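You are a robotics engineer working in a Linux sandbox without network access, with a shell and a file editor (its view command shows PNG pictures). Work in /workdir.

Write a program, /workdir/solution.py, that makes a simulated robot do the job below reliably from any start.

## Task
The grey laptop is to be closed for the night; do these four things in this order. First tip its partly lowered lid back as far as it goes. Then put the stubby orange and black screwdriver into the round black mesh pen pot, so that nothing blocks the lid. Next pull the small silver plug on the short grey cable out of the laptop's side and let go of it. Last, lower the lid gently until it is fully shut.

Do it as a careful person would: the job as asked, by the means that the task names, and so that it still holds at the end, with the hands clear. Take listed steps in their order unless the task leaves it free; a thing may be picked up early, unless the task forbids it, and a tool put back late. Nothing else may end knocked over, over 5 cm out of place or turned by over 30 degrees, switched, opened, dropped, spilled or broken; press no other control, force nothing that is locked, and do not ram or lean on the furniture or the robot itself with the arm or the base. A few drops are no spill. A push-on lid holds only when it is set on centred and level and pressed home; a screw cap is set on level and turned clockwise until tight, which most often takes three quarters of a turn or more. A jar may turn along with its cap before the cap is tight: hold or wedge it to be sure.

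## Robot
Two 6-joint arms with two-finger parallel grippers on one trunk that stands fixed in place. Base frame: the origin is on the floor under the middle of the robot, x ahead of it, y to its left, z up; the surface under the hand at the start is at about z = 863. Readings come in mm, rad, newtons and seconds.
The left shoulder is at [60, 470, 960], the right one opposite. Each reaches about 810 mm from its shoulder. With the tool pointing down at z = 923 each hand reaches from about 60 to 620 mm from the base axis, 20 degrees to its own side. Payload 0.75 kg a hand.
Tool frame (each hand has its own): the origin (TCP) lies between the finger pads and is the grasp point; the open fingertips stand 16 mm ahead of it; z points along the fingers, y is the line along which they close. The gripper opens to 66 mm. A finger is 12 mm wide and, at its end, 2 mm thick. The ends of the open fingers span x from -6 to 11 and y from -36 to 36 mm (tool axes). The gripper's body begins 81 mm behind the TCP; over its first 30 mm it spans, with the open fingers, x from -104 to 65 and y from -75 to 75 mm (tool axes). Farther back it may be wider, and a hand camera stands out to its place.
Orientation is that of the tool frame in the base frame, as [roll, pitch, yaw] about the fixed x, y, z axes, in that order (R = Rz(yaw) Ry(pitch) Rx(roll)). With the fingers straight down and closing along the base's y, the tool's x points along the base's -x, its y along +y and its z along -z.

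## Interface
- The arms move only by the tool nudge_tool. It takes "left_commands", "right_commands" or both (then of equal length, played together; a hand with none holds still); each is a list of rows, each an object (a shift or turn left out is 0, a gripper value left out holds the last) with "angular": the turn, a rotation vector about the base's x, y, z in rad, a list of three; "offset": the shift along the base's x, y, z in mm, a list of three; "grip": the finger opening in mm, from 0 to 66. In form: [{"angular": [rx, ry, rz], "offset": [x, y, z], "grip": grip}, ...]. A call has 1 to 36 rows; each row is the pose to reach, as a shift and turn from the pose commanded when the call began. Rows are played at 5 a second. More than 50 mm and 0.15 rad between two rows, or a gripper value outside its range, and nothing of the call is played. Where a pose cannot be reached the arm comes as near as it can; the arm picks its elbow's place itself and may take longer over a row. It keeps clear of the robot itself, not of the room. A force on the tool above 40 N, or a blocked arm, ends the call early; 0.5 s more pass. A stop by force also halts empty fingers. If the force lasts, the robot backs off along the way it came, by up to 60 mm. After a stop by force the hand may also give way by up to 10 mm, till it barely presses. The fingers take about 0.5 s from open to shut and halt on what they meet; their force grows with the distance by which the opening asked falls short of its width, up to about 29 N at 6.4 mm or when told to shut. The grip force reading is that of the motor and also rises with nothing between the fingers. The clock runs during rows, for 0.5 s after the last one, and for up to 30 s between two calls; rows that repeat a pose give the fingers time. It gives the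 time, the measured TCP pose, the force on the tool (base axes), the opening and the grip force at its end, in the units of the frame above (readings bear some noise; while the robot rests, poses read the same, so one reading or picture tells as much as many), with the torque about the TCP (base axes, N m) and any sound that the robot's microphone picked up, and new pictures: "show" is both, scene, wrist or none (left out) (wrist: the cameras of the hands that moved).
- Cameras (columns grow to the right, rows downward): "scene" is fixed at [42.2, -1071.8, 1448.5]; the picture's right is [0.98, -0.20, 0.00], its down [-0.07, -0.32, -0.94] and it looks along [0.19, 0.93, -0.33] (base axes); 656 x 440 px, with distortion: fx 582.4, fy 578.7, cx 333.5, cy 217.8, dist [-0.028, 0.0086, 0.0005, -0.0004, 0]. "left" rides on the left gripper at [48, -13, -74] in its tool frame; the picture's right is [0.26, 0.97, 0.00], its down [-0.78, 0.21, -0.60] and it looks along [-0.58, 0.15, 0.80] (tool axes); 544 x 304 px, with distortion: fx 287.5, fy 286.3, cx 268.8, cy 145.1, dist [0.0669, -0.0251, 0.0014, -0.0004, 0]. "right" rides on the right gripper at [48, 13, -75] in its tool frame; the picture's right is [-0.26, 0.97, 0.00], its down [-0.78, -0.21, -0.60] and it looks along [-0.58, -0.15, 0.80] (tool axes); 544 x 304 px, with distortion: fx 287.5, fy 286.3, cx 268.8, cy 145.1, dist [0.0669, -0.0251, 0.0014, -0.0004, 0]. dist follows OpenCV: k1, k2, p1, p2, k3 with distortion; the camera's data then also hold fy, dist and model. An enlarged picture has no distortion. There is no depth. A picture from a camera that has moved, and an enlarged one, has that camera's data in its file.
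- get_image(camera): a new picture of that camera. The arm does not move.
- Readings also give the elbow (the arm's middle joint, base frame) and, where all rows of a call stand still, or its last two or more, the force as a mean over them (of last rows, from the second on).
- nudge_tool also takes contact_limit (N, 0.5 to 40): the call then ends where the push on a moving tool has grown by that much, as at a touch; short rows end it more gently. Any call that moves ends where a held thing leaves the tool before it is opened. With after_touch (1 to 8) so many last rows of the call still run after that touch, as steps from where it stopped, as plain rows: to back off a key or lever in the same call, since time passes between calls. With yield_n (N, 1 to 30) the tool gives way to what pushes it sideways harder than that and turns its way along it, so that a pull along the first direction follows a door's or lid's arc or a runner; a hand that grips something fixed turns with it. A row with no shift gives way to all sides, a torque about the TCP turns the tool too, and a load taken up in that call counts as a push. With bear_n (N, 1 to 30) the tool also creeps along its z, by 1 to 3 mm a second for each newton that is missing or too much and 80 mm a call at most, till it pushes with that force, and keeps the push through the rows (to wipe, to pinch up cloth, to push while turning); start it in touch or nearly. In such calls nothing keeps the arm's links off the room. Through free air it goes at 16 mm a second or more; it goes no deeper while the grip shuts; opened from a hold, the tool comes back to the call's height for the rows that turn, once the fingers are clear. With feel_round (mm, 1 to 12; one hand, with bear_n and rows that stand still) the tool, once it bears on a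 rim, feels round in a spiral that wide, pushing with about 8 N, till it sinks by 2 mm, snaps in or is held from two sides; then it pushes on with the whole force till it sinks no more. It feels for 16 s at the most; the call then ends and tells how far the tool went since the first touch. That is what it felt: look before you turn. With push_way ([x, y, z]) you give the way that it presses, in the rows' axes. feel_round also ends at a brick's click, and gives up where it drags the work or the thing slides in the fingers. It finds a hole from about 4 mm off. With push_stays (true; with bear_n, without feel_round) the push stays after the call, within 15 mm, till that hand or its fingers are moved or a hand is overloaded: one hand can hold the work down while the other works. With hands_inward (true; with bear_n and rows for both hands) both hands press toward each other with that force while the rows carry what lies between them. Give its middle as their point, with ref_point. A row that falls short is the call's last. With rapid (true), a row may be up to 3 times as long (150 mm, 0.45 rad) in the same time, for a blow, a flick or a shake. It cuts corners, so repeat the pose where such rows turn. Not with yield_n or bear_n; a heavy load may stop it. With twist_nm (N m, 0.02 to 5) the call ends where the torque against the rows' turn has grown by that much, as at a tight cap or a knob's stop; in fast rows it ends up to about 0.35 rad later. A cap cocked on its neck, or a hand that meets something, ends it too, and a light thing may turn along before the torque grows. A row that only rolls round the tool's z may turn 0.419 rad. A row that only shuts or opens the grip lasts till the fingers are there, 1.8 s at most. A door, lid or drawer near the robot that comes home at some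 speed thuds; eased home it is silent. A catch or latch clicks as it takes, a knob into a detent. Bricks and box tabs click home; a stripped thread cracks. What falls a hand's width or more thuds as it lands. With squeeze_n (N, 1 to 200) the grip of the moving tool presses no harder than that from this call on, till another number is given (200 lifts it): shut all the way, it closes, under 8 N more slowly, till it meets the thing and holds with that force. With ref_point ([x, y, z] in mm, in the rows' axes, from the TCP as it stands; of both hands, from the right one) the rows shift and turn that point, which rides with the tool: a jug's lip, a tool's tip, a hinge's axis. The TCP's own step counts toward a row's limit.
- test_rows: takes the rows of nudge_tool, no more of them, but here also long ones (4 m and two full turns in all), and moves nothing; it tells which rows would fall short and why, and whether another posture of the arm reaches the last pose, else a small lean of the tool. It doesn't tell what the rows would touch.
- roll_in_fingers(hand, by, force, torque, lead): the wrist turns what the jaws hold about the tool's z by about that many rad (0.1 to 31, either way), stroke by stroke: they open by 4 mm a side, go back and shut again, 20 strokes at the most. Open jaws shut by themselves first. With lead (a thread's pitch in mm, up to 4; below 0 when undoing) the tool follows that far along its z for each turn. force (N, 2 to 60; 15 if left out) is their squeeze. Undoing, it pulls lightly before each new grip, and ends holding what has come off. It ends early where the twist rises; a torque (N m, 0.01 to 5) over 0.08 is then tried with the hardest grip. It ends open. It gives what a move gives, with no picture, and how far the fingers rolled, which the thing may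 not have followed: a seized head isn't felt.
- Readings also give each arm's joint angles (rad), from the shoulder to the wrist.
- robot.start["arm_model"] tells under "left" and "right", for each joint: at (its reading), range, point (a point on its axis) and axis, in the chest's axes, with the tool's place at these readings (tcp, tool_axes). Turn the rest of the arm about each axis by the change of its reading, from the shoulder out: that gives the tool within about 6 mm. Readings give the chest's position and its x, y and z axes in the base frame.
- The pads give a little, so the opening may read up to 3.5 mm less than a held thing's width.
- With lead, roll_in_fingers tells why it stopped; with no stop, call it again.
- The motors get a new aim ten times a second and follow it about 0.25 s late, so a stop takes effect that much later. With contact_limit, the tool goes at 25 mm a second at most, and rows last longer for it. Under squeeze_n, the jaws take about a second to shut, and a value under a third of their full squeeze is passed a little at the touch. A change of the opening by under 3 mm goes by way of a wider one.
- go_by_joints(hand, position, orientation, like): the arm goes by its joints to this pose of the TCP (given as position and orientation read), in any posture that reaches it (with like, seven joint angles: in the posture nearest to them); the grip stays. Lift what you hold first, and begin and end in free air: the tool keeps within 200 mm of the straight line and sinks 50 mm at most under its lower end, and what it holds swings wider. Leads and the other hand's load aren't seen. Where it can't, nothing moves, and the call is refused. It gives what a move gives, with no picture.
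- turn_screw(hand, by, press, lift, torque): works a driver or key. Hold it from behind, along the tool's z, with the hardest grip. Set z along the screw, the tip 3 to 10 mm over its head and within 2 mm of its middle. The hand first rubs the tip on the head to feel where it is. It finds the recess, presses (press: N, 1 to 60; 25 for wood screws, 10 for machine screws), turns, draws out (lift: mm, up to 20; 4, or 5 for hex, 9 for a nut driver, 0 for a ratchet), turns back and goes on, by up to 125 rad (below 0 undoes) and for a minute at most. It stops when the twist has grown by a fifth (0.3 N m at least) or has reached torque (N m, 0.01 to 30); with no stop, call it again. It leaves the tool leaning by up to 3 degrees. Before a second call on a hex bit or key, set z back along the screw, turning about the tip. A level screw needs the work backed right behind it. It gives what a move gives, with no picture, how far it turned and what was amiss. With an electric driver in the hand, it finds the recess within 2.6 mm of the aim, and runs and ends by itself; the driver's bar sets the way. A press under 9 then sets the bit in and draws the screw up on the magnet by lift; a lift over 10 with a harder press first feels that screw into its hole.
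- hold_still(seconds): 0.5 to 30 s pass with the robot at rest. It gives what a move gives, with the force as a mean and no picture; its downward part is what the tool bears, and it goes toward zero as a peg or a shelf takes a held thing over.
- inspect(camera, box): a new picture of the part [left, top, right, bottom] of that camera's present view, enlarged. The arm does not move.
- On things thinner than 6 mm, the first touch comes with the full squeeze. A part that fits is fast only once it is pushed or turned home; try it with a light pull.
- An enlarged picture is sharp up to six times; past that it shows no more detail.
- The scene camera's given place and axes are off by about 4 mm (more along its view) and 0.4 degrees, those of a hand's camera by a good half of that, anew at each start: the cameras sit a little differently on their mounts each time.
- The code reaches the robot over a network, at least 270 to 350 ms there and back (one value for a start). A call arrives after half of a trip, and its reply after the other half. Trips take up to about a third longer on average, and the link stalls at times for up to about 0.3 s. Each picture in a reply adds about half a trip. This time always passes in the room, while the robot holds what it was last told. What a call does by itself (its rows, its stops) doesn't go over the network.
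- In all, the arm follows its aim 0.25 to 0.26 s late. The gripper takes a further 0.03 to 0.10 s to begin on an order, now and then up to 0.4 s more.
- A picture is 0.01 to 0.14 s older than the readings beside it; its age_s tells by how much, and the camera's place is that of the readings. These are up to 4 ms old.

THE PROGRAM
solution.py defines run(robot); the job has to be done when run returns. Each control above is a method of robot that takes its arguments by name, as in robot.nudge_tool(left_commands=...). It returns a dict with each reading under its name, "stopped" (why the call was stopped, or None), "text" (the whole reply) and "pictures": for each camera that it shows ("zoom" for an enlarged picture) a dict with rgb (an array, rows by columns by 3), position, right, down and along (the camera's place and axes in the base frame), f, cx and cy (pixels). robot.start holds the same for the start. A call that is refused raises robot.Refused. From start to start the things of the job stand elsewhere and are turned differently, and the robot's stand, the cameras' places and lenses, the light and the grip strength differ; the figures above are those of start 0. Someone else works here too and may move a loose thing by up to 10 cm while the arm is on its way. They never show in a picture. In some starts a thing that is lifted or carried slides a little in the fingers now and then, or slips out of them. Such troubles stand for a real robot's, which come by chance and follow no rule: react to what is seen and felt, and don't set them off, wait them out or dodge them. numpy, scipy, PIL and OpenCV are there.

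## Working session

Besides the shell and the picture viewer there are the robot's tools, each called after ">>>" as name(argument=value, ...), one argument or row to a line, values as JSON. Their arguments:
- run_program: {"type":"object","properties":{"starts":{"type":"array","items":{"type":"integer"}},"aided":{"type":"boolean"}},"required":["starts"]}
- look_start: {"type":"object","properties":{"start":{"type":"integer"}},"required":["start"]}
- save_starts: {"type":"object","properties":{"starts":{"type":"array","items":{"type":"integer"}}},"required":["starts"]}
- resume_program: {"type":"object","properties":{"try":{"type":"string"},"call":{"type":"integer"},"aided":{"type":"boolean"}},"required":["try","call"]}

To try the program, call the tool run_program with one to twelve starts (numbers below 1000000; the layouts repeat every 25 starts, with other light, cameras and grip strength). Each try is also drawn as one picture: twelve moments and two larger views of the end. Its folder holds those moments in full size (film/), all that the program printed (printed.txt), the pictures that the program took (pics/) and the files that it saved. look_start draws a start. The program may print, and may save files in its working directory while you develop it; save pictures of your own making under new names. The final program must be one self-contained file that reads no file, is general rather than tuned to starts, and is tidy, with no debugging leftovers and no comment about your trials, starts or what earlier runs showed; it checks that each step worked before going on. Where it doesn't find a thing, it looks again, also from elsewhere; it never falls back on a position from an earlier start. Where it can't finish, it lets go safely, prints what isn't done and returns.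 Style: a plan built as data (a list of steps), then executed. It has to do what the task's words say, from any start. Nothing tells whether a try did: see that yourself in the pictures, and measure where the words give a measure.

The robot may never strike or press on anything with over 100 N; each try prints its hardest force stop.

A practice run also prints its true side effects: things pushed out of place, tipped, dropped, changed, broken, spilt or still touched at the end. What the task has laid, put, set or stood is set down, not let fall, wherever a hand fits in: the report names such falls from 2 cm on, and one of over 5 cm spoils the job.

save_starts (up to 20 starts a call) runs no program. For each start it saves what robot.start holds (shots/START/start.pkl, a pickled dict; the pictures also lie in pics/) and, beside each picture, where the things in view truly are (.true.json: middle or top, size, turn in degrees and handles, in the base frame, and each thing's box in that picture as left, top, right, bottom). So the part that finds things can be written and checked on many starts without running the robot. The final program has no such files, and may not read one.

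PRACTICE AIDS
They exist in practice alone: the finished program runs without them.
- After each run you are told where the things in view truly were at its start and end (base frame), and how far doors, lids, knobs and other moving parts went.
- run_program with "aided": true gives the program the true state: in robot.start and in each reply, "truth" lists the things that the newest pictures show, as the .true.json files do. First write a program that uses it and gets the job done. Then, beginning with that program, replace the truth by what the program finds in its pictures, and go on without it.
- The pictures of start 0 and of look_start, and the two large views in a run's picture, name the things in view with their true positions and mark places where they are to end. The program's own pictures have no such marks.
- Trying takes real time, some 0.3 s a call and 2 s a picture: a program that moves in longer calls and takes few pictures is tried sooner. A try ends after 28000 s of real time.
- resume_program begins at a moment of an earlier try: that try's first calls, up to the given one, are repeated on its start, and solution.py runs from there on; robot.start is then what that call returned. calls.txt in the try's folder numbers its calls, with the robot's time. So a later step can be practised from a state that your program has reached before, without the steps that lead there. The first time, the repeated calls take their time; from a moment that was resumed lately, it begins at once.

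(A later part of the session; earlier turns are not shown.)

>>> run_program(
  starts=[5,6,7,8,9,11,13,14],
)

```text
start 5: the program ran to its end; ended at 233 s after 124 calls; force stops 0; side effects: none; picture: runs/011_start5/film.png
truly, at the start (base frame, mm): laptop lid middle [425.0, 53.0, 975.0], turned to 69.9 degrees (shut 0.0, open 130.0); stubby screwdriver middle [324.0, 64.0, 892.0], turned 131.0 degrees; pen pot top [275.0, -173.0, 867.0], turned -90.0 degrees; silver adapter plug middle [480.0, -103.0, 870.0], turned 23.0 degrees; ring mint middle [443.0, -454.0, 990.0], turned -90.0 degrees; cardboard shuttle plate middle [465.0, -485.0, 990.0], turned to -0.0 degrees (shut -60.0, open 110.0); yellow sensor jumper wire middle [383.0, -370.0, 954.0]; cardboard mint feeder middle [478.0, -506.0, 985.0], turned -90.0 degrees; orange sensor jumper wire middle [392.0, -373.0, 947.0]; violet sensor jumper wire middle [401.0, -365.0, 944.0]; grey sensor jumper wire middle [409.0, -368.0, 943.0]; orange link wire middle [306.0, -342.0, 924.0]; teal link wire middle [341.0, -381.0, 909.0]; purple link wire middle [293.0, -336.0, 922.0]; tall yellow link wire middle [322.0, -329.0, 924.0]; long blue link wire middle [351.0, -335.0, 924.0]
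truly, at the end (base frame, mm): laptop lid middle [360.0, 26.0, 880.0], turned to -0.0 degrees (shut 0.0, open 130.0); stubby screwdriver middle [271.0, -168.0, 906.0], turned 94.0 degrees; pen pot top [275.0, -173.0, 867.0], turned -89.0 degrees; silver adapter plug middle [493.0, -129.0, 867.0], turned 21.0 degrees; yellow sensor jumper wire middle [383.0, -370.0, 954.0]; orange link wire middle [306.0, -342.0, 924.0]; orange sensor jumper wire middle [392.0, -373.0, 947.0]; ring mint middle [443.0, -454.0, 990.0], turned -90.0 degrees; purple link wire middle [293.0, -336.0, 922.0]; tall yellow link wire middle [322.0, -329.0, 924.0]; violet sensor jumper wire middle [401.0, -365.0, 944.0]; rear white controller jumper wire middle [322.0, -292.0, 933.0]; long blue link wire middle [351.0, -335.0, 924.0]; grey sensor jumper wire middle [409.0, -368.0, 943.0]; red supply jumper wire middle [326.0, -300.0, 926.0]; front blue controller jumper wire middle [332.0, -301.0, 927.0]
truly, parts that move: laptop lid turns from 0 (shut) to 130 (open) degrees: 69.9 at the start, -0 to 130 on the way, -0 at the end; cardboard shuttle plate turns from -60 (shut) to 110 (open) degrees: -0 at the start, -0 to -0 on the way, -0 at the end; space key slides from 0 (shut) to 1 (open) mm: 0.9 at the start, -0 to 1 on the way, -0 at the end; v key slides from 0 (shut) to 1 (open) mm: -0 at the start, -0 to -0 on the way, -0 at the end; menu key slides from 0 (shut) to 1 (open) mm: -0 at the start, -0 to -0 on the way, -0 at the end; n key slides from 0 (shut) to 1 (open) mm: -0 at the start, -0 to -0 on the way, -0 at the end; right alt key slides from 0 (shut) to 1 (open) mm: -0 at the start, -0 to 0.3 on the way, -0 at the end; c key slides from 0 (shut) to 1 (open) mm: -0 at the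 start, -0 to -0 on the way, -0 at the end

start 6: the program ran to its end; ended at 203 s after 108 calls; force stops 0; side effects: none; picture: runs/011_start6/film.png
truly, at the start (base frame, mm): laptop lid middle [425.0, 53.0, 975.0], turned to 70.0 degrees (shut 0.0, open 130.0); stubby screwdriver middle [270.0, 56.0, 892.0], turned 96.0 degrees; pen pot top [275.0, -173.0, 867.0], turned -90.0 degrees; silver adapter plug middle [480.0, -103.0, 870.0], turned 23.0 degrees; pen pot middle [275.0, -173.0, 912.0], turned -90.0 degrees; rear white controller jumper wire middle [322.0, -292.0, 933.0]; brown header bridge wire middle [270.0, -237.0, 899.0]; grey ground jumper wire middle [337.0, -286.0, 931.0]; front white controller jumper wire middle [321.0, -296.0, 925.0]; red supply jumper wire middle [326.0, -300.0, 926.0]; front blue controller jumper wire middle [332.0, -301.0, 927.0]; green controller jumper wire middle [345.0, -283.0, 919.0]; violet controller jumper wire middle [353.0, -274.0, 916.0]; orange signal jumper wire middle [338.0, -294.0, 922.0]; orange hook clip jumper wire middle [272.0, -266.0, 899.0]; brown controller jumper wire middle [350.0, -285.0, 917.0]
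truly, at the end (base frame, mm): laptop lid middle [360.0, 25.0, 880.0], turned to -0.0 degrees (shut 0.0, open 130.0); stubby screwdriver middle [279.0, -168.0, 906.0], turned 65.0 degrees; pen pot top [275.0, -173.0, 867.0], turned -90.0 degrees; silver adapter plug middle [493.0, -127.0, 867.0], turned 21.0 degrees; yellow sensor jumper wire middle [383.0, -370.0, 954.0]; orange link wire middle [306.0, -342.0, 924.0]; orange sensor jumper wire middle [392.0, -373.0, 947.0]; ring mint middle [443.0, -454.0, 990.0], turned -90.0 degrees; purple link wire middle [293.0, -336.0, 922.0]; tall yellow link wire middle [322.0, -329.0, 924.0]; violet sensor jumper wire middle [401.0, -365.0, 944.0]; rear white controller jumper wire middle [322.0, -292.0, 933.0]; long blue link wire middle [351.0, -335.0, 924.0]; grey sensor jumper wire middle [409.0, -368.0, 943.0]; red supply jumper wire middle [326.0, -300.0, 926.0]; front blue controller jumper wire middle [332.0, -301.0, 927.0]
truly, parts that move: laptop lid turns from 0 (shut) to 130 (open) degrees: 70 at the start, -0 to 130 on the way, -0 at the end; space key slides from 0 (shut) to 1 (open) mm: -0 at the start, -0 to -0 on the way, -0 at the end; menu key slides from 0 (shut) to 1 (open) mm: -0 at the start, -0 to -0 on the way, -0 at the end; v key slides from 0 (shut) to 1 (open) mm: -0 at the start, -0 to -0 on the way, -0 at the end; b key slides from 0 (shut) to 1 (open) mm: -0 at the start, -0 to -0 on the way, -0 at the end; c key slides from 0 (shut) to 1 (open) mm: -0 at the start, -0 to -0 on the way, -0 at the end; n key slides from 0 (shut) to 1 (open) mm: -0 at the start, -0 to -0 on the way, -0 at the end; right alt key slides from 0 (shut) to 1 (open) mm: -0 at the start, -0 to -0 on the way, -0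 at the end

start 7: the program ran to its end; ended at 290 s after 149 calls; force stops 0; side effects: none; picture: runs/011_start7/film.png
truly, at the start (base frame, mm): laptop lid middle [425.0, 53.0, 975.0], turned to 70.0 degrees (shut 0.0, open 130.0); stubby screwdriver middle [302.0, 38.0, 892.0], turned 157.0 degrees; pen pot top [275.0, -173.0, 867.0], turned -90.0 degrees; silver adapter plug middle [480.0, -103.0, 870.0], turned 23.0 degrees; ring mint middle [443.0, -454.0, 990.0], turned -90.0 degrees; cardboard shuttle plate middle [465.0, -485.0, 990.0], turned to -0.0 degrees (shut -60.0, open 110.0); cardboard mint feeder middle [478.0, -506.0, 985.0], turned -90.0 degrees; yellow sensor jumper wire middle [383.0, -370.0, 954.0]; orange sensor jumper wire middle [392.0, -373.0, 947.0]; violet sensor jumper wire middle [401.0, -365.0, 944.0]; grey sensor jumper wire middle [409.0, -368.0, 943.0]; teal link wire middle [341.0, -381.0, 909.0]; orange link wire middle [306.0, -342.0, 924.0]; purple link wire middle [293.0, -336.0, 922.0]; tall yellow link wire middle [322.0, -329.0, 924.0]; long blue link wire middle [351.0, -335.0, 924.0]
truly, at the end (base frame, mm): laptop lid middle [360.0, 25.0, 880.0], turned to -0.0 degrees (shut 0.0, open 130.0); stubby screwdriver middle [278.0, -168.0, 906.0], turned 55.0 degrees; pen pot top [275.0, -173.0, 867.0], turned -90.0 degrees; silver adapter plug middle [494.0, -129.0, 867.0], turned 20.0 degrees; yellow sensor jumper wire middle [383.0, -370.0, 954.0]; ring mint middle [443.0, -454.0, 990.0], turned -90.0 degrees; orange sensor jumper wire middle [392.0, -373.0, 947.0]; orange link wire middle [306.0, -342.0, 924.0]; purple link wire middle [293.0, -336.0, 922.0]; tall yellow link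 wire middle [322.0, -329.0, 924.0]; violet sensor jumper wire middle [401.0, -365.0, 944.0]; grey sensor jumper wire middle [409.0, -368.0, 943.0]; long blue link wire middle [351.0, -335.0, 924.0]; rear white controller jumper wire middle [322.0, -292.0, 933.0]; teal link wire middle [341.0, -381.0, 909.0]; red supply jumper wire middle [326.0, -300.0, 926.0]
truly, parts that move: laptop lid turns from 0 (shut) to 130 (open) degrees: 70 at the start, -0 to 130 on the way, -0 at the end; cardboard shuttle plate turns from -60 (shut) to 110 (open) degrees: -0 at the start, -0 to -0 on the way, -0 at the end; space key slides from 0 (shut) to 1 (open) mm: -0 at the start, -0 to -0 on the way, -0 at the end; menu key slides from 0 (shut) to 1 (open) mm: -0 at the start, -0 to -0 on the way, -0 at the end; v key slides from 0 (shut) to 1 (open) mm: -0 at the start, -0 to -0 on the way, -0 at the end; left alt key slides from 0 (shut) to 1 (open) mm: -0 at the start, -0 to -0 on the way, -0 at the end; c key slides from 0 (shut) to 1 (open) mm: -0 at the start, -0 to -0 on the way, -0 at the end; b key slides from 0 (shut) to 1 (open) mm: -0 at the start, -0 to -0 on the way, -0 at the end

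start 8: the program ran to its end; ended at 207 s after 108 calls; force stops 0; side effects: none; picture: runs/011_start8/film.png
truly, at the start (base frame, mm): laptop lid middle [425.0, 3.0, 975.0], turned to 70.0 degrees (shut 0.0, open 130.0); stubby screwdriver middle [383.0, -37.0, 893.0], turned 29.0 degrees; pen pot top [275.0, -223.0, 867.0], turned -90.0 degrees; silver adapter plug middle [480.0, -153.0, 870.0], turned 23.0 degrees; pen pot middle [275.0, -223.0, 912.0], turned -90.0 degrees; rear white controller jumper wire middle [322.0, -342.0, 933.0]; grey ground jumper wire middle [337.0, -336.0, 931.0]; front white controller jumper wire middle [321.0, -346.0, 925.0]; brown header bridge wire middle [270.0, -287.0, 899.0]; front blue controller jumper wire middle [332.0, -351.0, 927.0]; red supply jumper wire middle [326.0, -350.0, 926.0]; green controller jumper wire middle [344.0, -333.0, 919.0]; violet controller jumper wire middle [353.0, -324.0, 916.0]; orange signal jumper wire middle [338.0, -344.0, 922.0]; brown controller jumper wire middle [350.0, -335.0, 917.0]; teal controller jumper wire middle [323.0, -356.0, 920.0]
truly, at the end (base frame, mm): laptop lid middle [360.0, -25.0, 880.0], turned to -0.0 degrees (shut 0.0, open 130.0); stubby screwdriver middle [279.0, -219.0, 906.0], turned 45.0 degrees; pen pot top [275.0, -223.0, 867.0], turned -90.0 degrees; silver adapter plug middle [493.0, -177.0, 867.0], turned 21.0 degrees; yellow sensor jumper wire middle [383.0, -420.0, 954.0]; orange link wire middle [305.0, -392.0, 924.0]; purple link wire middle [293.0, -386.0, 922.0]; rear white controller jumper wire middle [322.0, -342.0, 933.0]; tall yellow link wire middle [322.0, -379.0, 924.0]; orange sensor jumper wire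 middle [392.0, -423.0, 947.0]; red supply jumper wire middle [326.0, -350.0, 926.0]; front blue controller jumper wire middle [332.0, -351.0, 927.0]; front white controller jumper wire middle [321.0, -346.0, 925.0]; grey ground jumper wire middle [337.0, -336.0, 931.0]; long blue link wire middle [351.0, -385.0, 924.0]; teal controller jumper wire middle [323.0, -356.0, 920.0]
truly, parts that move: laptop lid turns from 0 (shut) to 130 (open) degrees: 70 at the start, -0 to 130 on the way, -0 at the end; menu key slides from 0 (shut) to 1 (open) mm: -0 at the start, -0 to -0 on the way, -0 at the end; space key slides from 0 (shut) to 1 (open) mm: 0 at the start, 0 to 0.1 on the way, -0 at the end; left alt key slides from 0 (shut) to 1 (open) mm: -0 at the start, -0 to -0 on the way, -0 at the end; c key slides from 0 (shut) to 1 (open) mm: -0 at the start, -0 to -0 on the way, -0 at the end; x key slides from 0 (shut) to 1 (open) mm: -0 at the start, -0 to -0 on the way, -0 at the end; v key slides from 0 (shut) to 1 (open) mm: -0 at the start, -0 to -0 on the way, -0 at the end; left ctrl key slides from 0 (shut) to 1 (open) mm: -0 at the start, -0 to -0 on the way, -0 at the end

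start 9: the program ran to its end; ended at 196 s after 106 calls; force stops 0; side effects: none; picture: runs/011_start9/film.png
truly, at the start (base frame, mm): laptop lid middle [425.0, 53.0, 975.0], turned to 70.0 degrees (shut 0.0, open 130.0); stubby screwdriver middle [303.0, 75.0, 892.0], turned 140.0 degrees; pen pot top [275.0, -173.0, 867.0], turned -90.0 degrees; silver adapter plug middle [480.0, -103.0, 870.0], turned 23.0 degrees; ring mint middle [443.0, -454.0, 990.0], turned -90.0 degrees; cardboard shuttle plate middle [465.0, -485.0, 990.0], turned to -0.0 degrees (shut -60.0, open 110.0); yellow sensor jumper wire middle [383.0, -370.0, 954.0]; cardboard mint feeder middle [478.0, -506.0, 985.0], turned -90.0 degrees; orange sensor jumper wire middle [392.0, -373.0, 947.0]; violet sensor jumper wire middle [401.0, -365.0, 944.0]; grey sensor jumper wire middle [409.0, -368.0, 943.0]; orange link wire middle [306.0, -342.0, 924.0]; teal link wire middle [341.0, -381.0, 909.0]; purple link wire middle [293.0, -336.0, 922.0]; tall yellow link wire middle [322.0, -329.0, 924.0]; long blue link wire middle [351.0, -335.0, 924.0]
truly, at the end (base frame, mm): laptop lid middle [360.0, 25.0, 880.0], turned to -0.0 degrees (shut 0.0, open 130.0); stubby screwdriver middle [273.0, -167.0, 906.0], turned 89.0 degrees; pen pot top [275.0, -173.0, 867.0], turned -90.0 degrees; silver adapter plug middle [493.0, -129.0, 867.0], turned 22.0 degrees; yellow sensor jumper wire middle [383.0, -370.0, 954.0]; orange link wire middle [306.0, -342.0, 924.0]; ring mint middle [443.0, -454.0, 990.0], turned -90.0 degrees; orange sensor jumper wire middle [392.0, -373.0, 947.0]; purple link wire middle [293.0, -336.0, 922.0]; tall yellow link wire middle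 [322.0, -329.0, 924.0]; violet sensor jumper wire middle [401.0, -365.0, 944.0]; rear white controller jumper wire middle [322.0, -292.0, 933.0]; long blue link wire middle [351.0, -335.0, 924.0]; grey sensor jumper wire middle [409.0, -368.0, 943.0]; red supply jumper wire middle [326.0, -300.0, 926.0]; front blue controller jumper wire middle [332.0, -301.0, 927.0]
truly, parts that move: laptop lid turns from 0 (shut) to 130 (open) degrees: 70 at the start, -0 to 130 on the way, -0 at the end; cardboard shuttle plate turns from -60 (shut) to 110 (open) degrees: -0 at the start, -0 to -0 on the way, -0 at the end; space key slides from 0 (shut) to 1 (open) mm: -0 at the start, -0 to -0 on the way, -0 at the end; menu key slides from 0 (shut) to 1 (open) mm: -0 at the start, -0 to -0 on the way, -0 at the end; v key slides from 0 (shut) to 1 (open) mm: -0 at the start, -0 to -0 on the way, -0 at the end; b key slides from 0 (shut) to 1 (open) mm: -0 at the start, -0 to -0 on the way, -0 at the end; c key slides from 0 (shut) to 1 (open) mm: -0 at the start, -0 to -0 on the way, -0 at the end; n key slides from 0 (shut) to 1 (open) mm: -0 at the start, -0 to -0 on the way, -0 at the end

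start 11: the program ran to its end; ended at 254 s after 137 calls; force stops 0; side effects: none; picture: runs/011_start11/film.png
truly, at the start (base frame, mm): laptop lid middle [475.0, 3.0, 975.0], turned to 70.0 degrees (shut 0.0, open 130.0); stubby screwdriver middle [380.0, -15.0, 892.0], turned -167.0 degrees; pen pot top [325.0, -223.0, 867.0], turned -90.0 degrees; silver adapter plug middle [530.0, -153.0, 870.0], turned 23.0 degrees; pen pot middle [325.0, -223.0, 912.0], turned -90.0 degrees; brown header bridge wire middle [320.0, -287.0, 899.0]; orange hook clip jumper wire middle [322.0, -316.0, 899.0]; rear white controller jumper wire middle [372.0, -342.0, 933.0]; grey ground jumper wire middle [387.0, -336.0, 931.0]; red hook clip middle [301.0, -281.0, 874.0], turned -97.0 degrees; red supply jumper's controller pin middle [335.0, -306.0, 888.0], turned -63.0 degrees; grey ground jumper's controller pin middle [346.0, -300.0, 888.0], turned -63.0 degrees; front white controller jumper's controller pin middle [321.0, -312.0, 888.0], turned -63.0 degrees; brown header bridge's rear pin middle [315.0, -316.0, 888.0], turned -63.0 degrees; brown header bridge's front pin middle [310.0, -318.0, 888.0], turned -63.0 degrees; front white controller jumper wire middle [371.0, -346.0, 925.0]
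truly, at the end (base frame, mm): laptop lid middle [410.0, -25.0, 880.0], turned to -0.0 degrees (shut 0.0, open 130.0); stubby screwdriver middle [326.0, -217.0, 906.0], turned 84.0 degrees; pen pot top [325.0, -223.0, 867.0], turned -90.0 degrees; silver adapter plug middle [542.0, -176.0, 867.0], turned 22.0 degrees; purple link wire middle [343.0, -386.0, 922.0]; orange link wire middle [355.0, -392.0, 924.0]; rear white controller jumper wire middle [372.0, -342.0, 933.0]; tall yellow link wire middle [372.0, -379.0, 924.0]; yellow sensor jumper wire middle [433.0, -420.0, 954.0]; red supply jumper wire middle [376.0, -350.0, 926.0]; front white controller jumper wire middle [371.0, -346.0, 925.0]; front blue controller jumper wire middle [382.0, -351.0, 927.0]; grey ground jumper wire middle [387.0, -336.0, 931.0]; teal controller jumper wire middle [373.0, -356.0, 920.0]; long blue link wire middle [401.0, -385.0, 924.0]; lilac link wire middle [378.0, -361.0, 916.0]
truly, parts that move: laptop lid turns from 0 (shut) to 130 (open) degrees: 70 at the start, -0 to 130 on the way, -0 at the end; menu key slides from 0 (shut) to 1 (open) mm: -0 at the start, -0 to -0 on the way, -0 at the end; left alt key slides from 0 (shut) to 1 (open) mm: -0 at the start, -0 to -0 on the way, -0 at the end; x key slides from 0 (shut) to 1 (open) mm: -0 at the start, -0 to -0 on the way, -0 at the end; space key slides from 0 (shut) to 1 (open) mm: 0.1 at the start, -0 to 0.1 on the way, -0 at the end; left ctrl key slides from 0 (shut) to 1 (open) mm: -0 at the start, -0 to -0 on the way, -0 at the end; z key slides from 0 (shut) to 1 (open) mm: -0 at the start, -0 to -0 on the way, -0 at the end; s key slides from 0 (shut) to 1 (open) mm: -0 at the start, -0 to -0 on the way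, -0 at the end

start 13: the program ran to its end; ended at 253 s after 137 calls; force stops 0; side effects: none; picture: runs/011_start13/film.png
truly, at the start (base frame, mm): laptop lid middle [425.0, 53.0, 975.0], turned to 70.0 degrees (shut 0.0, open 130.0); stubby screwdriver middle [377.0, -37.0, 893.0], turned 161.0 degrees; pen pot top [275.0, -173.0, 867.0], turned -90.0 degrees; silver adapter plug middle [480.0, -103.0, 870.0], turned 23.0 degrees; pen pot middle [275.0, -173.0, 912.0], turned -90.0 degrees; rear white controller jumper wire middle [322.0, -292.0, 933.0]; brown header bridge wire middle [270.0, -237.0, 899.0]; grey ground jumper wire middle [337.0, -286.0, 931.0]; front white controller jumper wire middle [321.0, -296.0, 925.0]; red supply jumper wire middle [326.0, -300.0, 926.0]; front blue controller jumper wire middle [332.0, -301.0, 927.0]; orange hook clip jumper wire middle [272.0, -266.0, 899.0]; green controller jumper wire middle [345.0, -283.0, 919.0]; orange signal jumper wire middle [338.0, -294.0, 922.0]; violet controller jumper wire middle [353.0, -274.0, 916.0]; brown controller jumper wire middle [350.0, -285.0, 917.0]
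truly, at the end (base frame, mm): laptop lid middle [360.0, 25.0, 880.0], turned to -0.0 degrees (shut 0.0, open 130.0); stubby screwdriver middle [275.0, -167.0, 906.0], turned 75.0 degrees; pen pot top [275.0, -173.0, 867.0], turned -90.0 degrees; silver adapter plug middle [492.0, -128.0, 867.0], turned 21.0 degrees; yellow sensor jumper wire middle [383.0, -370.0, 954.0]; orange link wire middle [306.0, -342.0, 924.0]; orange sensor jumper wire middle [392.0, -373.0, 947.0]; ring mint middle [443.0, -454.0, 990.0], turned -90.0 degrees; purple link wire middle [293.0, -336.0, 922.0]; tall yellow link wire middle [322.0, -329.0, 924.0]; violet sensor jumper wire middle [401.0, -365.0, 944.0]; rear white controller jumper wire middle [322.0, -292.0, 933.0]; long blue link wire middle [351.0, -335.0, 924.0]; grey sensor jumper wire middle [409.0, -368.0, 943.0]; red supply jumper wire middle [326.0, -300.0, 926.0]; front blue controller jumper wire middle [332.0, -301.0, 927.0]
truly, parts that move: laptop lid turns from 0 (shut) to 130 (open) degrees: 70 at the start, -0 to 130 on the way, -0 at the end; space key slides from 0 (shut) to 1 (open) mm: -0 at the start, -0 to -0 on the way, -0 at the end; menu key slides from 0 (shut) to 1 (open) mm: -0 at the start, -0 to -0 on the way, -0 at the end; v key slides from 0 (shut) to 1 (open) mm: -0 at the start, -0 to -0 on the way, -0 at the end; b key slides from 0 (shut) to 1 (open) mm: -0 at the start, -0 to -0 on the way, -0 at the end; c key slides from 0 (shut) to 1 (open) mm: -0 at the start, -0 to -0 on the way, -0 at the end; left alt key slides from 0 (shut) to 1 (open) mm: -0 at the start, -0 to -0 on the way, -0 at the end; n key slides from 0 (shut) to 1 (open) mm: -0 at the start, -0 to -0 on the way, -0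 at the end

start 14: the program ran to its end; ended at 206 s after 108 calls; force stops 0; side effects: none; picture: runs/011_start14/film.png
truly, at the start (base frame, mm): laptop lid middle [475.0, 103.0, 975.0], turned to 70.0 degrees (shut 0.0, open 130.0); stubby screwdriver middle [344.0, 91.0, 892.0], turned 71.0 degrees; pen pot top [325.0, -123.0, 867.0], turned -90.0 degrees; silver adapter plug middle [530.0, -53.0, 870.0], turned 23.0 degrees; ring mint middle [493.0, -404.0, 990.0], turned -90.0 degrees; cardboard shuttle plate middle [515.0, -435.0, 990.0], turned to -0.0 degrees (shut -60.0, open 110.0); cardboard mint feeder middle [528.0, -456.0, 985.0], turned -90.0 degrees; yellow sensor jumper wire middle [433.0, -320.0, 954.0]; brown servo wire middle [419.0, -506.0, 896.0]; red servo wire middle [419.0, -509.0, 896.0]; yellow servo wire middle [420.0, -512.0, 895.0]; teal servo jumper wire middle [387.0, -401.0, 882.0]; orange link wire middle [356.0, -292.0, 924.0]; teal link wire middle [391.0, -331.0, 909.0]; blue servo jumper wire middle [381.0, -406.0, 878.0]; black binding post nut middle [345.0, -368.0, 880.0], turned -90.0 degrees
truly, at the end (base frame, mm): laptop lid middle [410.0, 75.0, 880.0], turned to -0.0 degrees (shut 0.0, open 130.0); stubby screwdriver middle [325.0, -119.0, 906.0], turned 85.0 degrees; silver adapter plug middle [542.0, -78.0, 867.0], turned 22.0 degrees; orange link wire middle [356.0, -292.0, 924.0]; yellow sensor jumper wire middle [433.0, -320.0, 954.0]; purple link wire middle [343.0, -286.0, 922.0]; ring mint middle [493.0, -404.0, 990.0], turned -90.0 degrees; orange sensor jumper wire middle [442.0, -323.0, 947.0]; tall yellow link wire middle [372.0, -279.0, 924.0]; teal link wire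 middle [391.0, -331.0, 909.0]; black binding post nut middle [345.0, -368.0, 880.0], turned -90.0 degrees; long blue link wire middle [401.0, -285.0, 924.0]; violet sensor jumper wire middle [451.0, -315.0, 944.0]; rear white controller jumper wire middle [372.0, -242.0, 933.0]; red supply jumper wire middle [376.0, -250.0, 926.0]; cardboard shuttle plate middle [515.0, -435.0, 990.0], turned to -0.0 degrees (shut -60.0, open 110.0)
truly, parts that move: laptop lid turns from 0 (shut) to 130 (open) degrees: 70 at the start, -0 to 130 on the way, -0 at the end; cardboard shuttle plate turns from -60 (shut) to 110 (open) degrees: -0 at the start, -0 to -0 on the way, -0 at the end; space key slides from 0 (shut) to 1 (open) mm: -0 at the start, -0 to -0 on the way, -0 at the end; b key slides from 0 (shut) to 1 (open) mm: -0 at the start, -0 to -0 on the way, -0 at the end; menu key slides from 0 (shut) to 1 (open) mm: -0 at the start, -0 to -0 on the way, -0 at the end; v key slides from 0 (shut) to 1 (open) mm: -0 at the start, -0 to -0 on the way, -0 at the end; n key slides from 0 (shut) to 1 (open) mm: -0 at the start, -0 to -0 on the way, -0 at the end; right alt key slides from 0 (shut) to 1 (open) mm: -0 at the start, -0 to -0 on the way, -0 at the end
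```

```bash
cd /workdir; python3 dev/dig.py 011
```

```text
011_start11 
  TIP0 lap[513, 24, 863, 22, 71] l[150,148,151] pushed[-3.3,-1.8,3.4] lid130.2(0.24) lid130.0(0.23) 
  PUT0 r[175,174,174] pot(-260,-149 0.45/0.20) sd(-97,15,169° 0.84) GRASP r-12>y50,99° sd(-95,14,169° 0.86) sd(-95,14,169° 0.86) atpick[0.1,0.6,0.1] sd(-179,50,99° 0.88) GRASP r38 sd(-179,50,98° 0.91) sd(-179,49,99° 0.92) atpick[-0.9,0.4,-1.3] nofix pot(-257,-148 0.30/0.00) nofix pot(-262,-147 0.33/0.00) inpot[0.3,0.7,-1.8] pot(-259,-149 0.38/0.16) orangeinpot[695.7] 
  PULL0 pl(-44,-161 1.1) pl(-43,-162 1.2) pl(-44,-162 1.3) atplug[0.6,-0.8,-0.6] pulled[0.7,-28.8,-0.7,9.8] pl(-42,-188 0.7) 
  SHUT0 lid130.2(0.23) lid130.0(0.26) home[-187.0,18.9] nofix real[389.2,9.5]
011_start13 
  TIP0 lap[454, 73, 863, 23, 70] l[162,162,162] pushed[-3.8,-2.5,1.2] lid130.5(0.25) lid130.2(0.24) 
  PUT0 r[170,172,170] pot(-261,-149 0.46/0.21) sd(-89,-85,137° 0.81) GRASP r0>y15,59° sd(-89,-85,135° 0.85) sd(-90,-85,134° 0.86) atpick[1.2,-1.1,0.1] sd(-181,13,62° 0.85) GRASP r38 sd(-181,14,62° 0.91) sd(-181,14,60° 0.88) atpick[0.4,0.1,-0.9] nofix pot(-259,-149 0.34/0.00) nofix pot(-260,-148 0.29/0.00) inpot[-1.1,0.1,-2.6] pot(-259,-150 0.37/0.15) orangeinpot[753.4] 
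  PULL0 pl(-43,-161 1.1) pl(-44,-162 1.2) pl(-44,-162 1.2) atplug[-1.0,-0.2,-0.2] pulled[-0.4,-29.2,2.4,10.1] pl(-42,-190 0.7) 
  SHUT0 lid130.5(0.28) lid130.5(0.27) home[-186.9,18.9] nofix real[407.4,9.7]
011_start14 
  TIP0 lap[510, 116, 863, 23, 71] **#2 ['head pan, tilt: [0.192, 0.682]']** **#3 ['head pan, tilt: [0.192, 0.682]']** **#4 ['head pan, tilt: [0.192, 0.682]']** **#5 ['head pan, tilt: [0.192, 0.682]']** **#6 ['head pan, tilt: [0.192, 0.682]']** **#7 ['head pan, tilt: [0.192, 0.682]']** **#8 ['head pan, tilt: [0.192, 0.682]']** l[181,181,183] **#9 ['head pan, tilt: [0.192, 0.682]']** **#10 ['head pan, tilt: [0.192, 0.682]']** **#11 ['head pan, tilt: [0.192, 0.682]']** **#12 ['head pan, tilt: [0.192, 0.682]']** pushed[-1.3,-1.5,2.0] **#15 ['head pan, tilt: [0.192, 0.682]']** **#16 ['head pan, tilt: [0.192, 0.682]']** **#17 ['head pan, tilt: [0.192, 0.682]']** **#18 ['head pan, tilt: [0.192, 0.682]']** **#19 ['head pan, tilt: [0.192, 0.682]']** **#20 ['head pan, tilt: [0.192, 0.682]']** **#21 ['head pan, tilt: [0.192, 0.682]']** lid130.5(0.24) lid130.5(0.23) 
  PUT0 **#22 ['head pan, tilt: [0.192, 0.682]']** **#23 ['head pan, tilt: [0.192, 0.682]']** **#24 ['head pan, tilt: [0.192, 0.682]']** **#25 ['head pan, tilt: [0.192, 0.682]']** **#26 ['head pan, tilt: [0.192, 0.682]']** **#27 ['head pan, tilt: [0.192, 0.682]']** **#28 ['head pan, tilt: [0.192, 0.682]']** r[198,198,200] **#29 ['head pan, tilt: [0.192, 0.682]']** **#30 ['head pan, tilt: [0.192, 0.682]']** **#31 ['head pan, tilt: [0.192, 0.682]']** **#32 ['head pan, tilt: [0.192, 0.682]']** pot(-261,-148 0.45/0.25) **#33 ['head pan, tilt: [0.192, 0.682]']** **#34 ['head pan, tilt: [0.192, 0.682]']** **#35 ['head pan, tilt: [0.192, 0.682]']** **#36 ['head pan, tilt: [0.192, 0.682]']** sd(-180,16,47° 0.89) GRASP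 r38 **#37 ['head pan, tilt: [0.192, 0.682]']** **#38 ['head pan, tilt: [0.192, 0.682]']** **#39 ['head pan, tilt: [0.192, 0.682]']** sd(-179,16,47° 0.93) **#40 ['head pan, tilt: [0.192, 0.682]']** **#41 ['head pan, tilt: [0.192, 0.682]']** **#42 ['head pan, tilt: [0.192, 0.682]']** sd(-179,16,46° 0.94) **#43 ['head pan, tilt: [0.192, 0.682]']** atpick[1.2,0.4,-0.7] **#46 ['head pan, tilt: [0.192, 0.682]']** **#47 ['head pan, tilt: [0.192, 0.682]']** **#48 ['head pan, tilt: [0.192, 0.682]']** **#49 ['head pan, tilt: [0.192, 0.682]']** **#52 ['head pan, tilt: [0.192, 0.682]']** **#53 ['head pan, tilt: [0.192, 0.682]']** **#54 ['head pan, tilt: [0.192, 0.682]']** nofix pot(-258,-149 0.30/0.00) **#56 ['head pan, tilt: [0.192, 0.682]']** **#57 ['head pan, tilt: [0.192, 0.682]']** nofix pot(-262,-149 0.38/0.00) **#59 ['head pan, tilt: [0.192, 0.682]']** inpot[0.8,0.3,-2.2] **#62 ['head pan, tilt: [0.192, 0.682]']** **#63 ['head pan, tilt: [0.192, 0.682]']** **#64 ['head pan, tilt: [0.192, 0.682]']** **#65 ['head pan, tilt: [0.192, 0.682]']** **#66 ['head pan, tilt: [0.192, 0.682]']** pot(-260,-149 0.44/0.15) orangeinpot[629.2] 
  PULL0 **#67 ['head pan, tilt: [0.192, 0.682]']** **#68 ['head pan, tilt: [0.192, 0.682]']** nofix pl(-42,-160 0.9) **#69 ['head pan, tilt: [0.192, 0.682]']** **#70 ['head pan, tilt: [0.192, 0.682]']** **#71 ['head pan, tilt: [0.192, 0.682]']** **#72 ['head pan, tilt: [0.192, 0.682]']** **#73 ['head pan, tilt: [0.192, 0.682]']** pl(-44,-162 1.1) **#74 ['head pan, tilt: [0.192, 0.682]']** **#75 ['head pan, tilt: [0.192, 0.682]']** **#76 ['head pan, tilt: [0.192, 0.682]']** pl(-44,-162 1.1) **#77 ['head pan, tilt: [0.192, 0.682]']** **#78 ['head pan, tilt: [0.192, 0.682]']** atplug[0.3,0.1,-1.0] **#81 ['head pan, tilt: [0.192, 0.682]']** **#84 ['head pan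, tilt: [0.192, 0.682]', 'heard: pop']** pulled[0.1,-28.9,-2.2,9.9] **#87 ['head pan, tilt: [0.192, 0.682]']** **#88 ['head pan, tilt: [0.192, 0.682]']** **#89 ['head pan, tilt: [0.192, 0.682]']** **#90 ['head pan, tilt: [0.192, 0.682]']** **#91 ['head pan, tilt: [0.192, 0.682]']** nofix pl(-44,-191 0.6) 
  SHUT0 **#92 ['head pan, tilt: [0.192, 0.682]']** **#93 ['head pan, tilt: [0.192, 0.682]']** **#94 ['head pan, tilt: [0.192, 0.682]']** **#95 ['head pan, tilt: [0.192, 0.682]']** **#96 ['head pan, tilt: [0.192, 0.682]']** lid130.5(0.24) lid130.5(0.22) **#97 ['head pan, tilt: [0.192, 0.682]']** **#98 ['head pan, tilt: [0.192, 0.682]']** **#99 ['head pan, tilt: [0.192, 0.682]']** **#100 ['head pan, tilt: [0.192, 0.682]']** **#101 ['head pan, tilt: [0.192, 0.682]']** home[-187.1,18.5] **#104 ['head pan, tilt: [0.192, 0.682]']** **#105 ['head pan, tilt: [0.192, 0.682]']** **#106 ['head pan, tilt: [0.192, 0.682]']** nofix **#107 ['head pan, tilt: [0.192, 0.682]']** **#108 ['head pan, tilt: [0.192, 0.682]']** real[312.2,6.9]
011_start5 
  TIP0 lap[460, 61, 863, 23, 70] l[167,166,168] pushed[-2.8,-2.8,1.0] lid130.5(0.25) lid130.2(0.27) 
  PUT0 r[179,179,179] pot(-261,-149 0.45/0.23) sd(-112,19,106° 0.85) GRASP r38 **#38 ['heard: click']** sd-None sd(-97,-56,106° 0.85) GRASP r38 sd(-98,-56,105° 0.90) sd(-97,-58,102° 0.89) atpick[1.2,0.5,1.9] **#61 ['heard: click, click']** nofix pot(-259,-147 0.31/0.00) nofix pot(-261,-148 0.31/0.00) inpot[-2.7,-1.0,-2.8] pot(-260,-149 0.38/0.13) orangeinpot[674.1] 
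  PULL0 pl(-43,-161 1.1) pl(-43,-162 1.3) pl(-43,-162 1.3) atplug[-0.7,0.4,-0.7] pulled[0.8,-28.9,0.6,10.0] pl(-42,-191 0.7) 
  SHUT0 lid130.2(0.24) lid130.2(0.26) home[-188.3,18.6] nofix real[379.5,7.7]
011_start6 
  TIP0 lap[459, 62, 863, 22, 70] l[173,171,172] pushed[-2.9,-2.4,1.4] lid130.8(0.15) lid130.8(0.18) 
  PUT0 r[187,185,185] pot(-260,-149 0.48/0.20) sd(-184,33,72° 0.88) GRASP r38 sd(-184,32,71° 0.92) sd(-184,33,75° 0.91) atpick[1.1,0.8,-1.3] nofix pot(-258,-149 0.29/0.00) nofix pot(-261,-148 0.34/0.00) inpot[-0.6,0.1,-1.6] pot(-259,-149 0.39/0.15) orangeinpot[650.4] 
  PULL0 pl(-44,-162 1.1) pl(-43,-161 1.2) pl(-43,-162 1.2) atplug[-0.3,-0.8,-0.0] pulled[-0.1,-29.0,0.2,9.9] pl(-42,-188 0.7) 
  SHUT0 lid131.0(0.17) lid130.8(0.18) home[-186.4,18.7] nofix real[326.5,6.8]
011_start7 
  TIP0 lap[448, 65, 863, 22, 70] l[166,165,164] pushed[-2.9,-3.0,0.8] lid130.5(0.23) lid130.2(0.24) 
  PUT0 r[195,193,194] pot(-261,-149 0.46/0.22) sd(-130,11,132° 0.85) GRASP l0>y85,59° nofix sd(-129,12,134° 0.92) nofix sd(-129,12,134° 0.93) atpick[-0.4,0.5,0.7] sd(-177,81,62° 0.88) GRASP r38 sd(-178,83,58° 0.94) sd(-178,83,57° 0.95) atpick[-1.4,0.6,-1.1] nofix pot(-259,-147 0.30/0.00) nofix pot(-260,-147 0.32/0.00) inpot[1.3,0.9,-0.5] pot(-260,-150 0.40/0.16) orangeinpot[704.6] 
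  PULL0 pl(-44,-162 1.1) pl(-43,-162 1.2) pl(-43,-162 1.2) atplug[-0.6,-0.0,0.5] pulled[1.0,-31.6,5.7,10.1] pl(-40,-191 0.7) 
  SHUT0 lid130.5(0.23) lid130.2(0.25) home[-188.1,17.9] nofix real[425.9,9.4]
011_start8 
  TIP0 lap[456, 21, 863, 24, 70] l[176,175,175] pushed[-3.1,-2.1,0.1] lid130.8(0.22) lid130.2(0.23) 
  PUT0 r[169,169,168] pot(-260,-149 0.46/0.27) sd(-118,-23,364° 0.85) GRASP r38 sd(-117,-23,4° 0.93) sd(-118,-23,2° 0.94) atpick[0.5,0.6,-0.6] nofix pot(-258,-150 0.28/0.00) nofix pot(-260,-150 0.31/0.00) inpot[0.8,0.2,-2.7] pot(-260,-149 0.41/0.16) orangeinpot[658.4] 
  PULL0 pl(-44,-161 1.1) pl(-43,-161 1.2) pl(-43,-162 1.3) atplug[-0.1,-0.4,-1.0] pulled[1.6,-30.2,2.3,9.9] pl(-41,-189 0.7) 
  SHUT0 lid130.8(0.23) lid130.5(0.23) home[-187.3,18.2] nofix real[314.1,7.1]
011_start9 
  TIP0 lap[454, 65, 863, 22, 70] l[168,168,169] pushed[-2.6,-2.5,1.2] lid130.8(0.24) lid130.2(0.23) 
  PUT0 r[187,186,188] pot(-260,-149 0.48/0.20) sd(-122,39,114° 0.85) GRASP r38 sd(-121,40,111° 0.89) sd(-121,40,107° 0.86) atpick[-0.1,-0.3,0.8] nofix pot(-256,-150 0.30/0.00) nofix pot(-261,-148 0.34/0.00) inpot[0.9,-0.3,-3.3] pot(-259,-149 0.39/0.14) orangeinpot[679.9] 
  PULL0 pl(-44,-161 1.1) pl(-43,-162 1.2) pl(-43,-162 1.2) atplug[-0.0,-1.0,-0.3] pulled[-0.7,-30.6,-1.2,9.8] pl(-43,-190 0.7) 
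  SHUT0 lid130.5(0.25) lid130.5(0.23) home[-187.5,17.6] nofix real[327.7,7.0]
```

```bash
cd /workdir && ls && wc -l src/*.py && cat build.sh && cat dev/ed.py && cat dev/dig.py && cat src/z_dev.py
```

```text
__pycache__
build.sh
dev
pics
runs
shots
solution.py
src
start0
tab.py
  166 src/a_geom.py
  187 src/b_vision.py
  133 src/c_things.py
  210 src/d_arm.py
  158 src/e_bench.py
  401 src/f_job.py
   47 src/z_dev.py
 1302 total
#!/bin/bash
cd /workdir
if [ "$1" = final ]; then cat src/[a-y]_*.py | grep -v '#DEV' > solution.py; else cat src/*.py > solution.py; [ "$1" = quiet ] && sed -i 's/^SHOTS = True/SHOTS = False/' solution.py; fi
python3 -m py_compile solution.py
import os; os.chdir('/workdir')
def sub(f,a,b,new):
    s=open(f).read(); i=s.index(a); j=s.index(b,i) if b else len(s); open(f,'w').write(s[:i]+new+s[j:])
def rep(f,a,b):
    s=open(f).read(); assert a in s,a; open(f,'w').write(s.replace(a,b))
G,V,T,A,B,J,D='src/a_geom.py','src/b_vision.py','src/c_things.py','src/d_arm.py','src/e_bench.py','src/f_job.py','src/z_dev.py'
import sys,re,glob,numpy as np
num=lambda s:[float(x) for x in re.findall(r'-?\d+\.?\d*(?:e-?\d+)?',s)]
for d in sorted(sum([glob.glob(f'/workdir/runs/{a}*') for a in sys.argv[1:]],[])):
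    o=[d.split('/')[-1]]
    for l in open(d+'/dbg.txt'):
        l=l.strip(); n=num(l)
        if l.startswith('STEP'): o.append('\n  '+l.split()[1].upper()+l[-1])
        elif l.startswith('laptop'): o.append('lap'+str([round(x) for x in n]))
        elif l.startswith('first'): o.append(l.split()[2][0]+l[l.index('['):l.index(']')+1].replace(' ',''))
        elif l.startswith('lid fit'): o.append('lid%.1f(%.2f)'%(n[0],n[1]-n[2]))
        elif l.startswith('pot'): o.append('pot(%d,%d %.2f/%.2f)'%(n[0],n[1],n[3],n[-1]))
        elif l.startswith('screwdriver'): o.append('sd-None' if 'None' in l else 'sd(%d,%d,%d° %.2f)'%(n[0],n[1],np.degrees(n[3]),n[4]))
        elif l.startswith('grasp'): o.append('GRASP '+l.split()[1][0]+'%d'%n[0]+'f'*(n[1]>0)+('' if 'None' in l else '>y%d,%d°'%(n[3],np.degrees(n[5]))))
        elif l.startswith('plug'): o.append('plug-None' if 'None' in l else 'pl(%.0f,%.0f %.1f)'%(n[0],n[1],n[4]))
        elif l.startswith(('pushed','at pick','in pot','at plug','pulled','home','orange','real','inhand')): o.append(''.join(re.findall('^[a-z ]+',l)).replace(' ','')+str([round(x,1) for x in n[:3 if l[:2]=='at' else 5]]).replace(' ',''))
        elif 'ODD' in l:
            if "['heard: pop']" not in l: o.append('**'+l.split()[0]+l[l.index('ODD')+3:][:150]+'**')
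        elif l.startswith('fix'):
            if 'False' in l: o.append('nofix')
            elif np.linalg.norm(n[1:4])>5 and any(x.startswith(l.split()[1][0]+'[') for x in o): o.append('JUMP%d:%.0f'%(n[0],np.linalg.norm(n[1:4])))
        elif 'Trouble:' in l: o.append('!!'+l)
    print(*o)

# dev harness
import pickle, time, traceback
np.set_printoptions(precision=2, suppress=True, linewidth=220, legacy="1.25")
_LOG, _B, _CALLS = [], [], []
def NOTE(*a):
    with open("dbg.txt", "a") as f: print(*[round(float(x), 3) if isinstance(x, (float, np.floating)) else x for x in a], file=f)
def DEVBENCH(b): _B.append(b)
SHOTS = True
def DEVSHOT(bench, arm=None):
    if not SHOTS: return
    a = arm or list(bench.out)[0]
    p = bench.robot.start["pictures"]["scene"]; c = View(p, camera_pose(p)).project(bench.frame.p + bench.frame.R @ a.pose.p)
    w = 170 * p["f"] / np.linalg.norm(bench.frame.p - p["position"]) * (1.6 if a.side == "left" else .8)
    c = np.clip(c, [w, w * .67], [655 - w, 439 - w * .67])
    bench.robot.inspect(camera="scene", box=[int(c[0] - w), int(c[1] - w * .67), int(c[0] + w), int(c[1] + w * .67)])
    if arm: bench.robot.get_image(camera=arm.side)
_fix, _view = Arm.take_fix, Arm.view_of
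def _take_fix(self, *shot):
    a = self.pose_at(shot[1]); ok = _fix(self, *shot); b = self.pose_at(shot[1])
    NOTE("  fix", self.side, "pic", shot[0].get("n"), bool(ok), b.p - a.p, turn_between(a.R, b.R) / DEG, getattr(self, "dbg", ""))
    _LOG.append(dict(side=self.side, n=shot[0].get("n"), picture={k: v for k, v in shot[0].items() if k != "rgb"}, joints=shot[1], opening=shot[2], error=self.error.copy(), mount=tuple(self.mount), ok=ok, load=self.load and tuple(self.load), spread=self.spread.copy()))
    return ok
Arm.take_fix = _take_fix
class _Spy:
    def __init__(s, r): s.r, s.n, s.start, s.Refused = r, 0, r.start, r.Refused
    def __getattr__(s, name):
        def call(**k):
            import glob
            o = getattr(s.r, name)(**k); s.n += 1
            for c, p in o.get("pictures", {}).items():
                fs = sorted(glob.glob(f"pics/*_{c}.png")); p["n"] = fs[-1][5:-4] if fs else None
                if name != "nudge_tool": NOTE("  pic", p["n"])
            if name == "nudge_tool":
                side = "left" if "left_commands" in k else "right"; rows = k[side + "_commands"]
                _CALLS.append(dict(side=side, k=k, n=s.n, t=o["time_s"], stopped=o["stopped"], **{n: np.array(o[side + "_" + n]) for n in ("joint angles", "position", "orientation", "wrist_force", "torque")}))
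                odd = [l for l in o["text"].split("\n") if not l.startswith(("left_", "right_", "time_s", "chest", "pictures")) and "allow a turn" not in l]
                a = getattr(_B[0], side); p = a.pose_at(np.delete(o[side + "_joint angles"], 2))
                if "show" not in k or odd: NOTE("   #%d" % s.n, o["time_s"], side[0], len(rows), p.p.round(1), "w", o[side + "_grip_width"], "F", o[side + "_wrist_force"], "ODD %s" % odd if odd else "")
            return o
        return call
_run = run
def run(robot):
    t = time.time()
    try: _run(_Spy(robot))
    finally:
        NOTE("real", time.time() - t, "cpu", time.process_time()); pickle.dump(_LOG, open("log.pkl", "wb")); pickle.dump(_CALLS, open("calls.pkl", "wb"))
```

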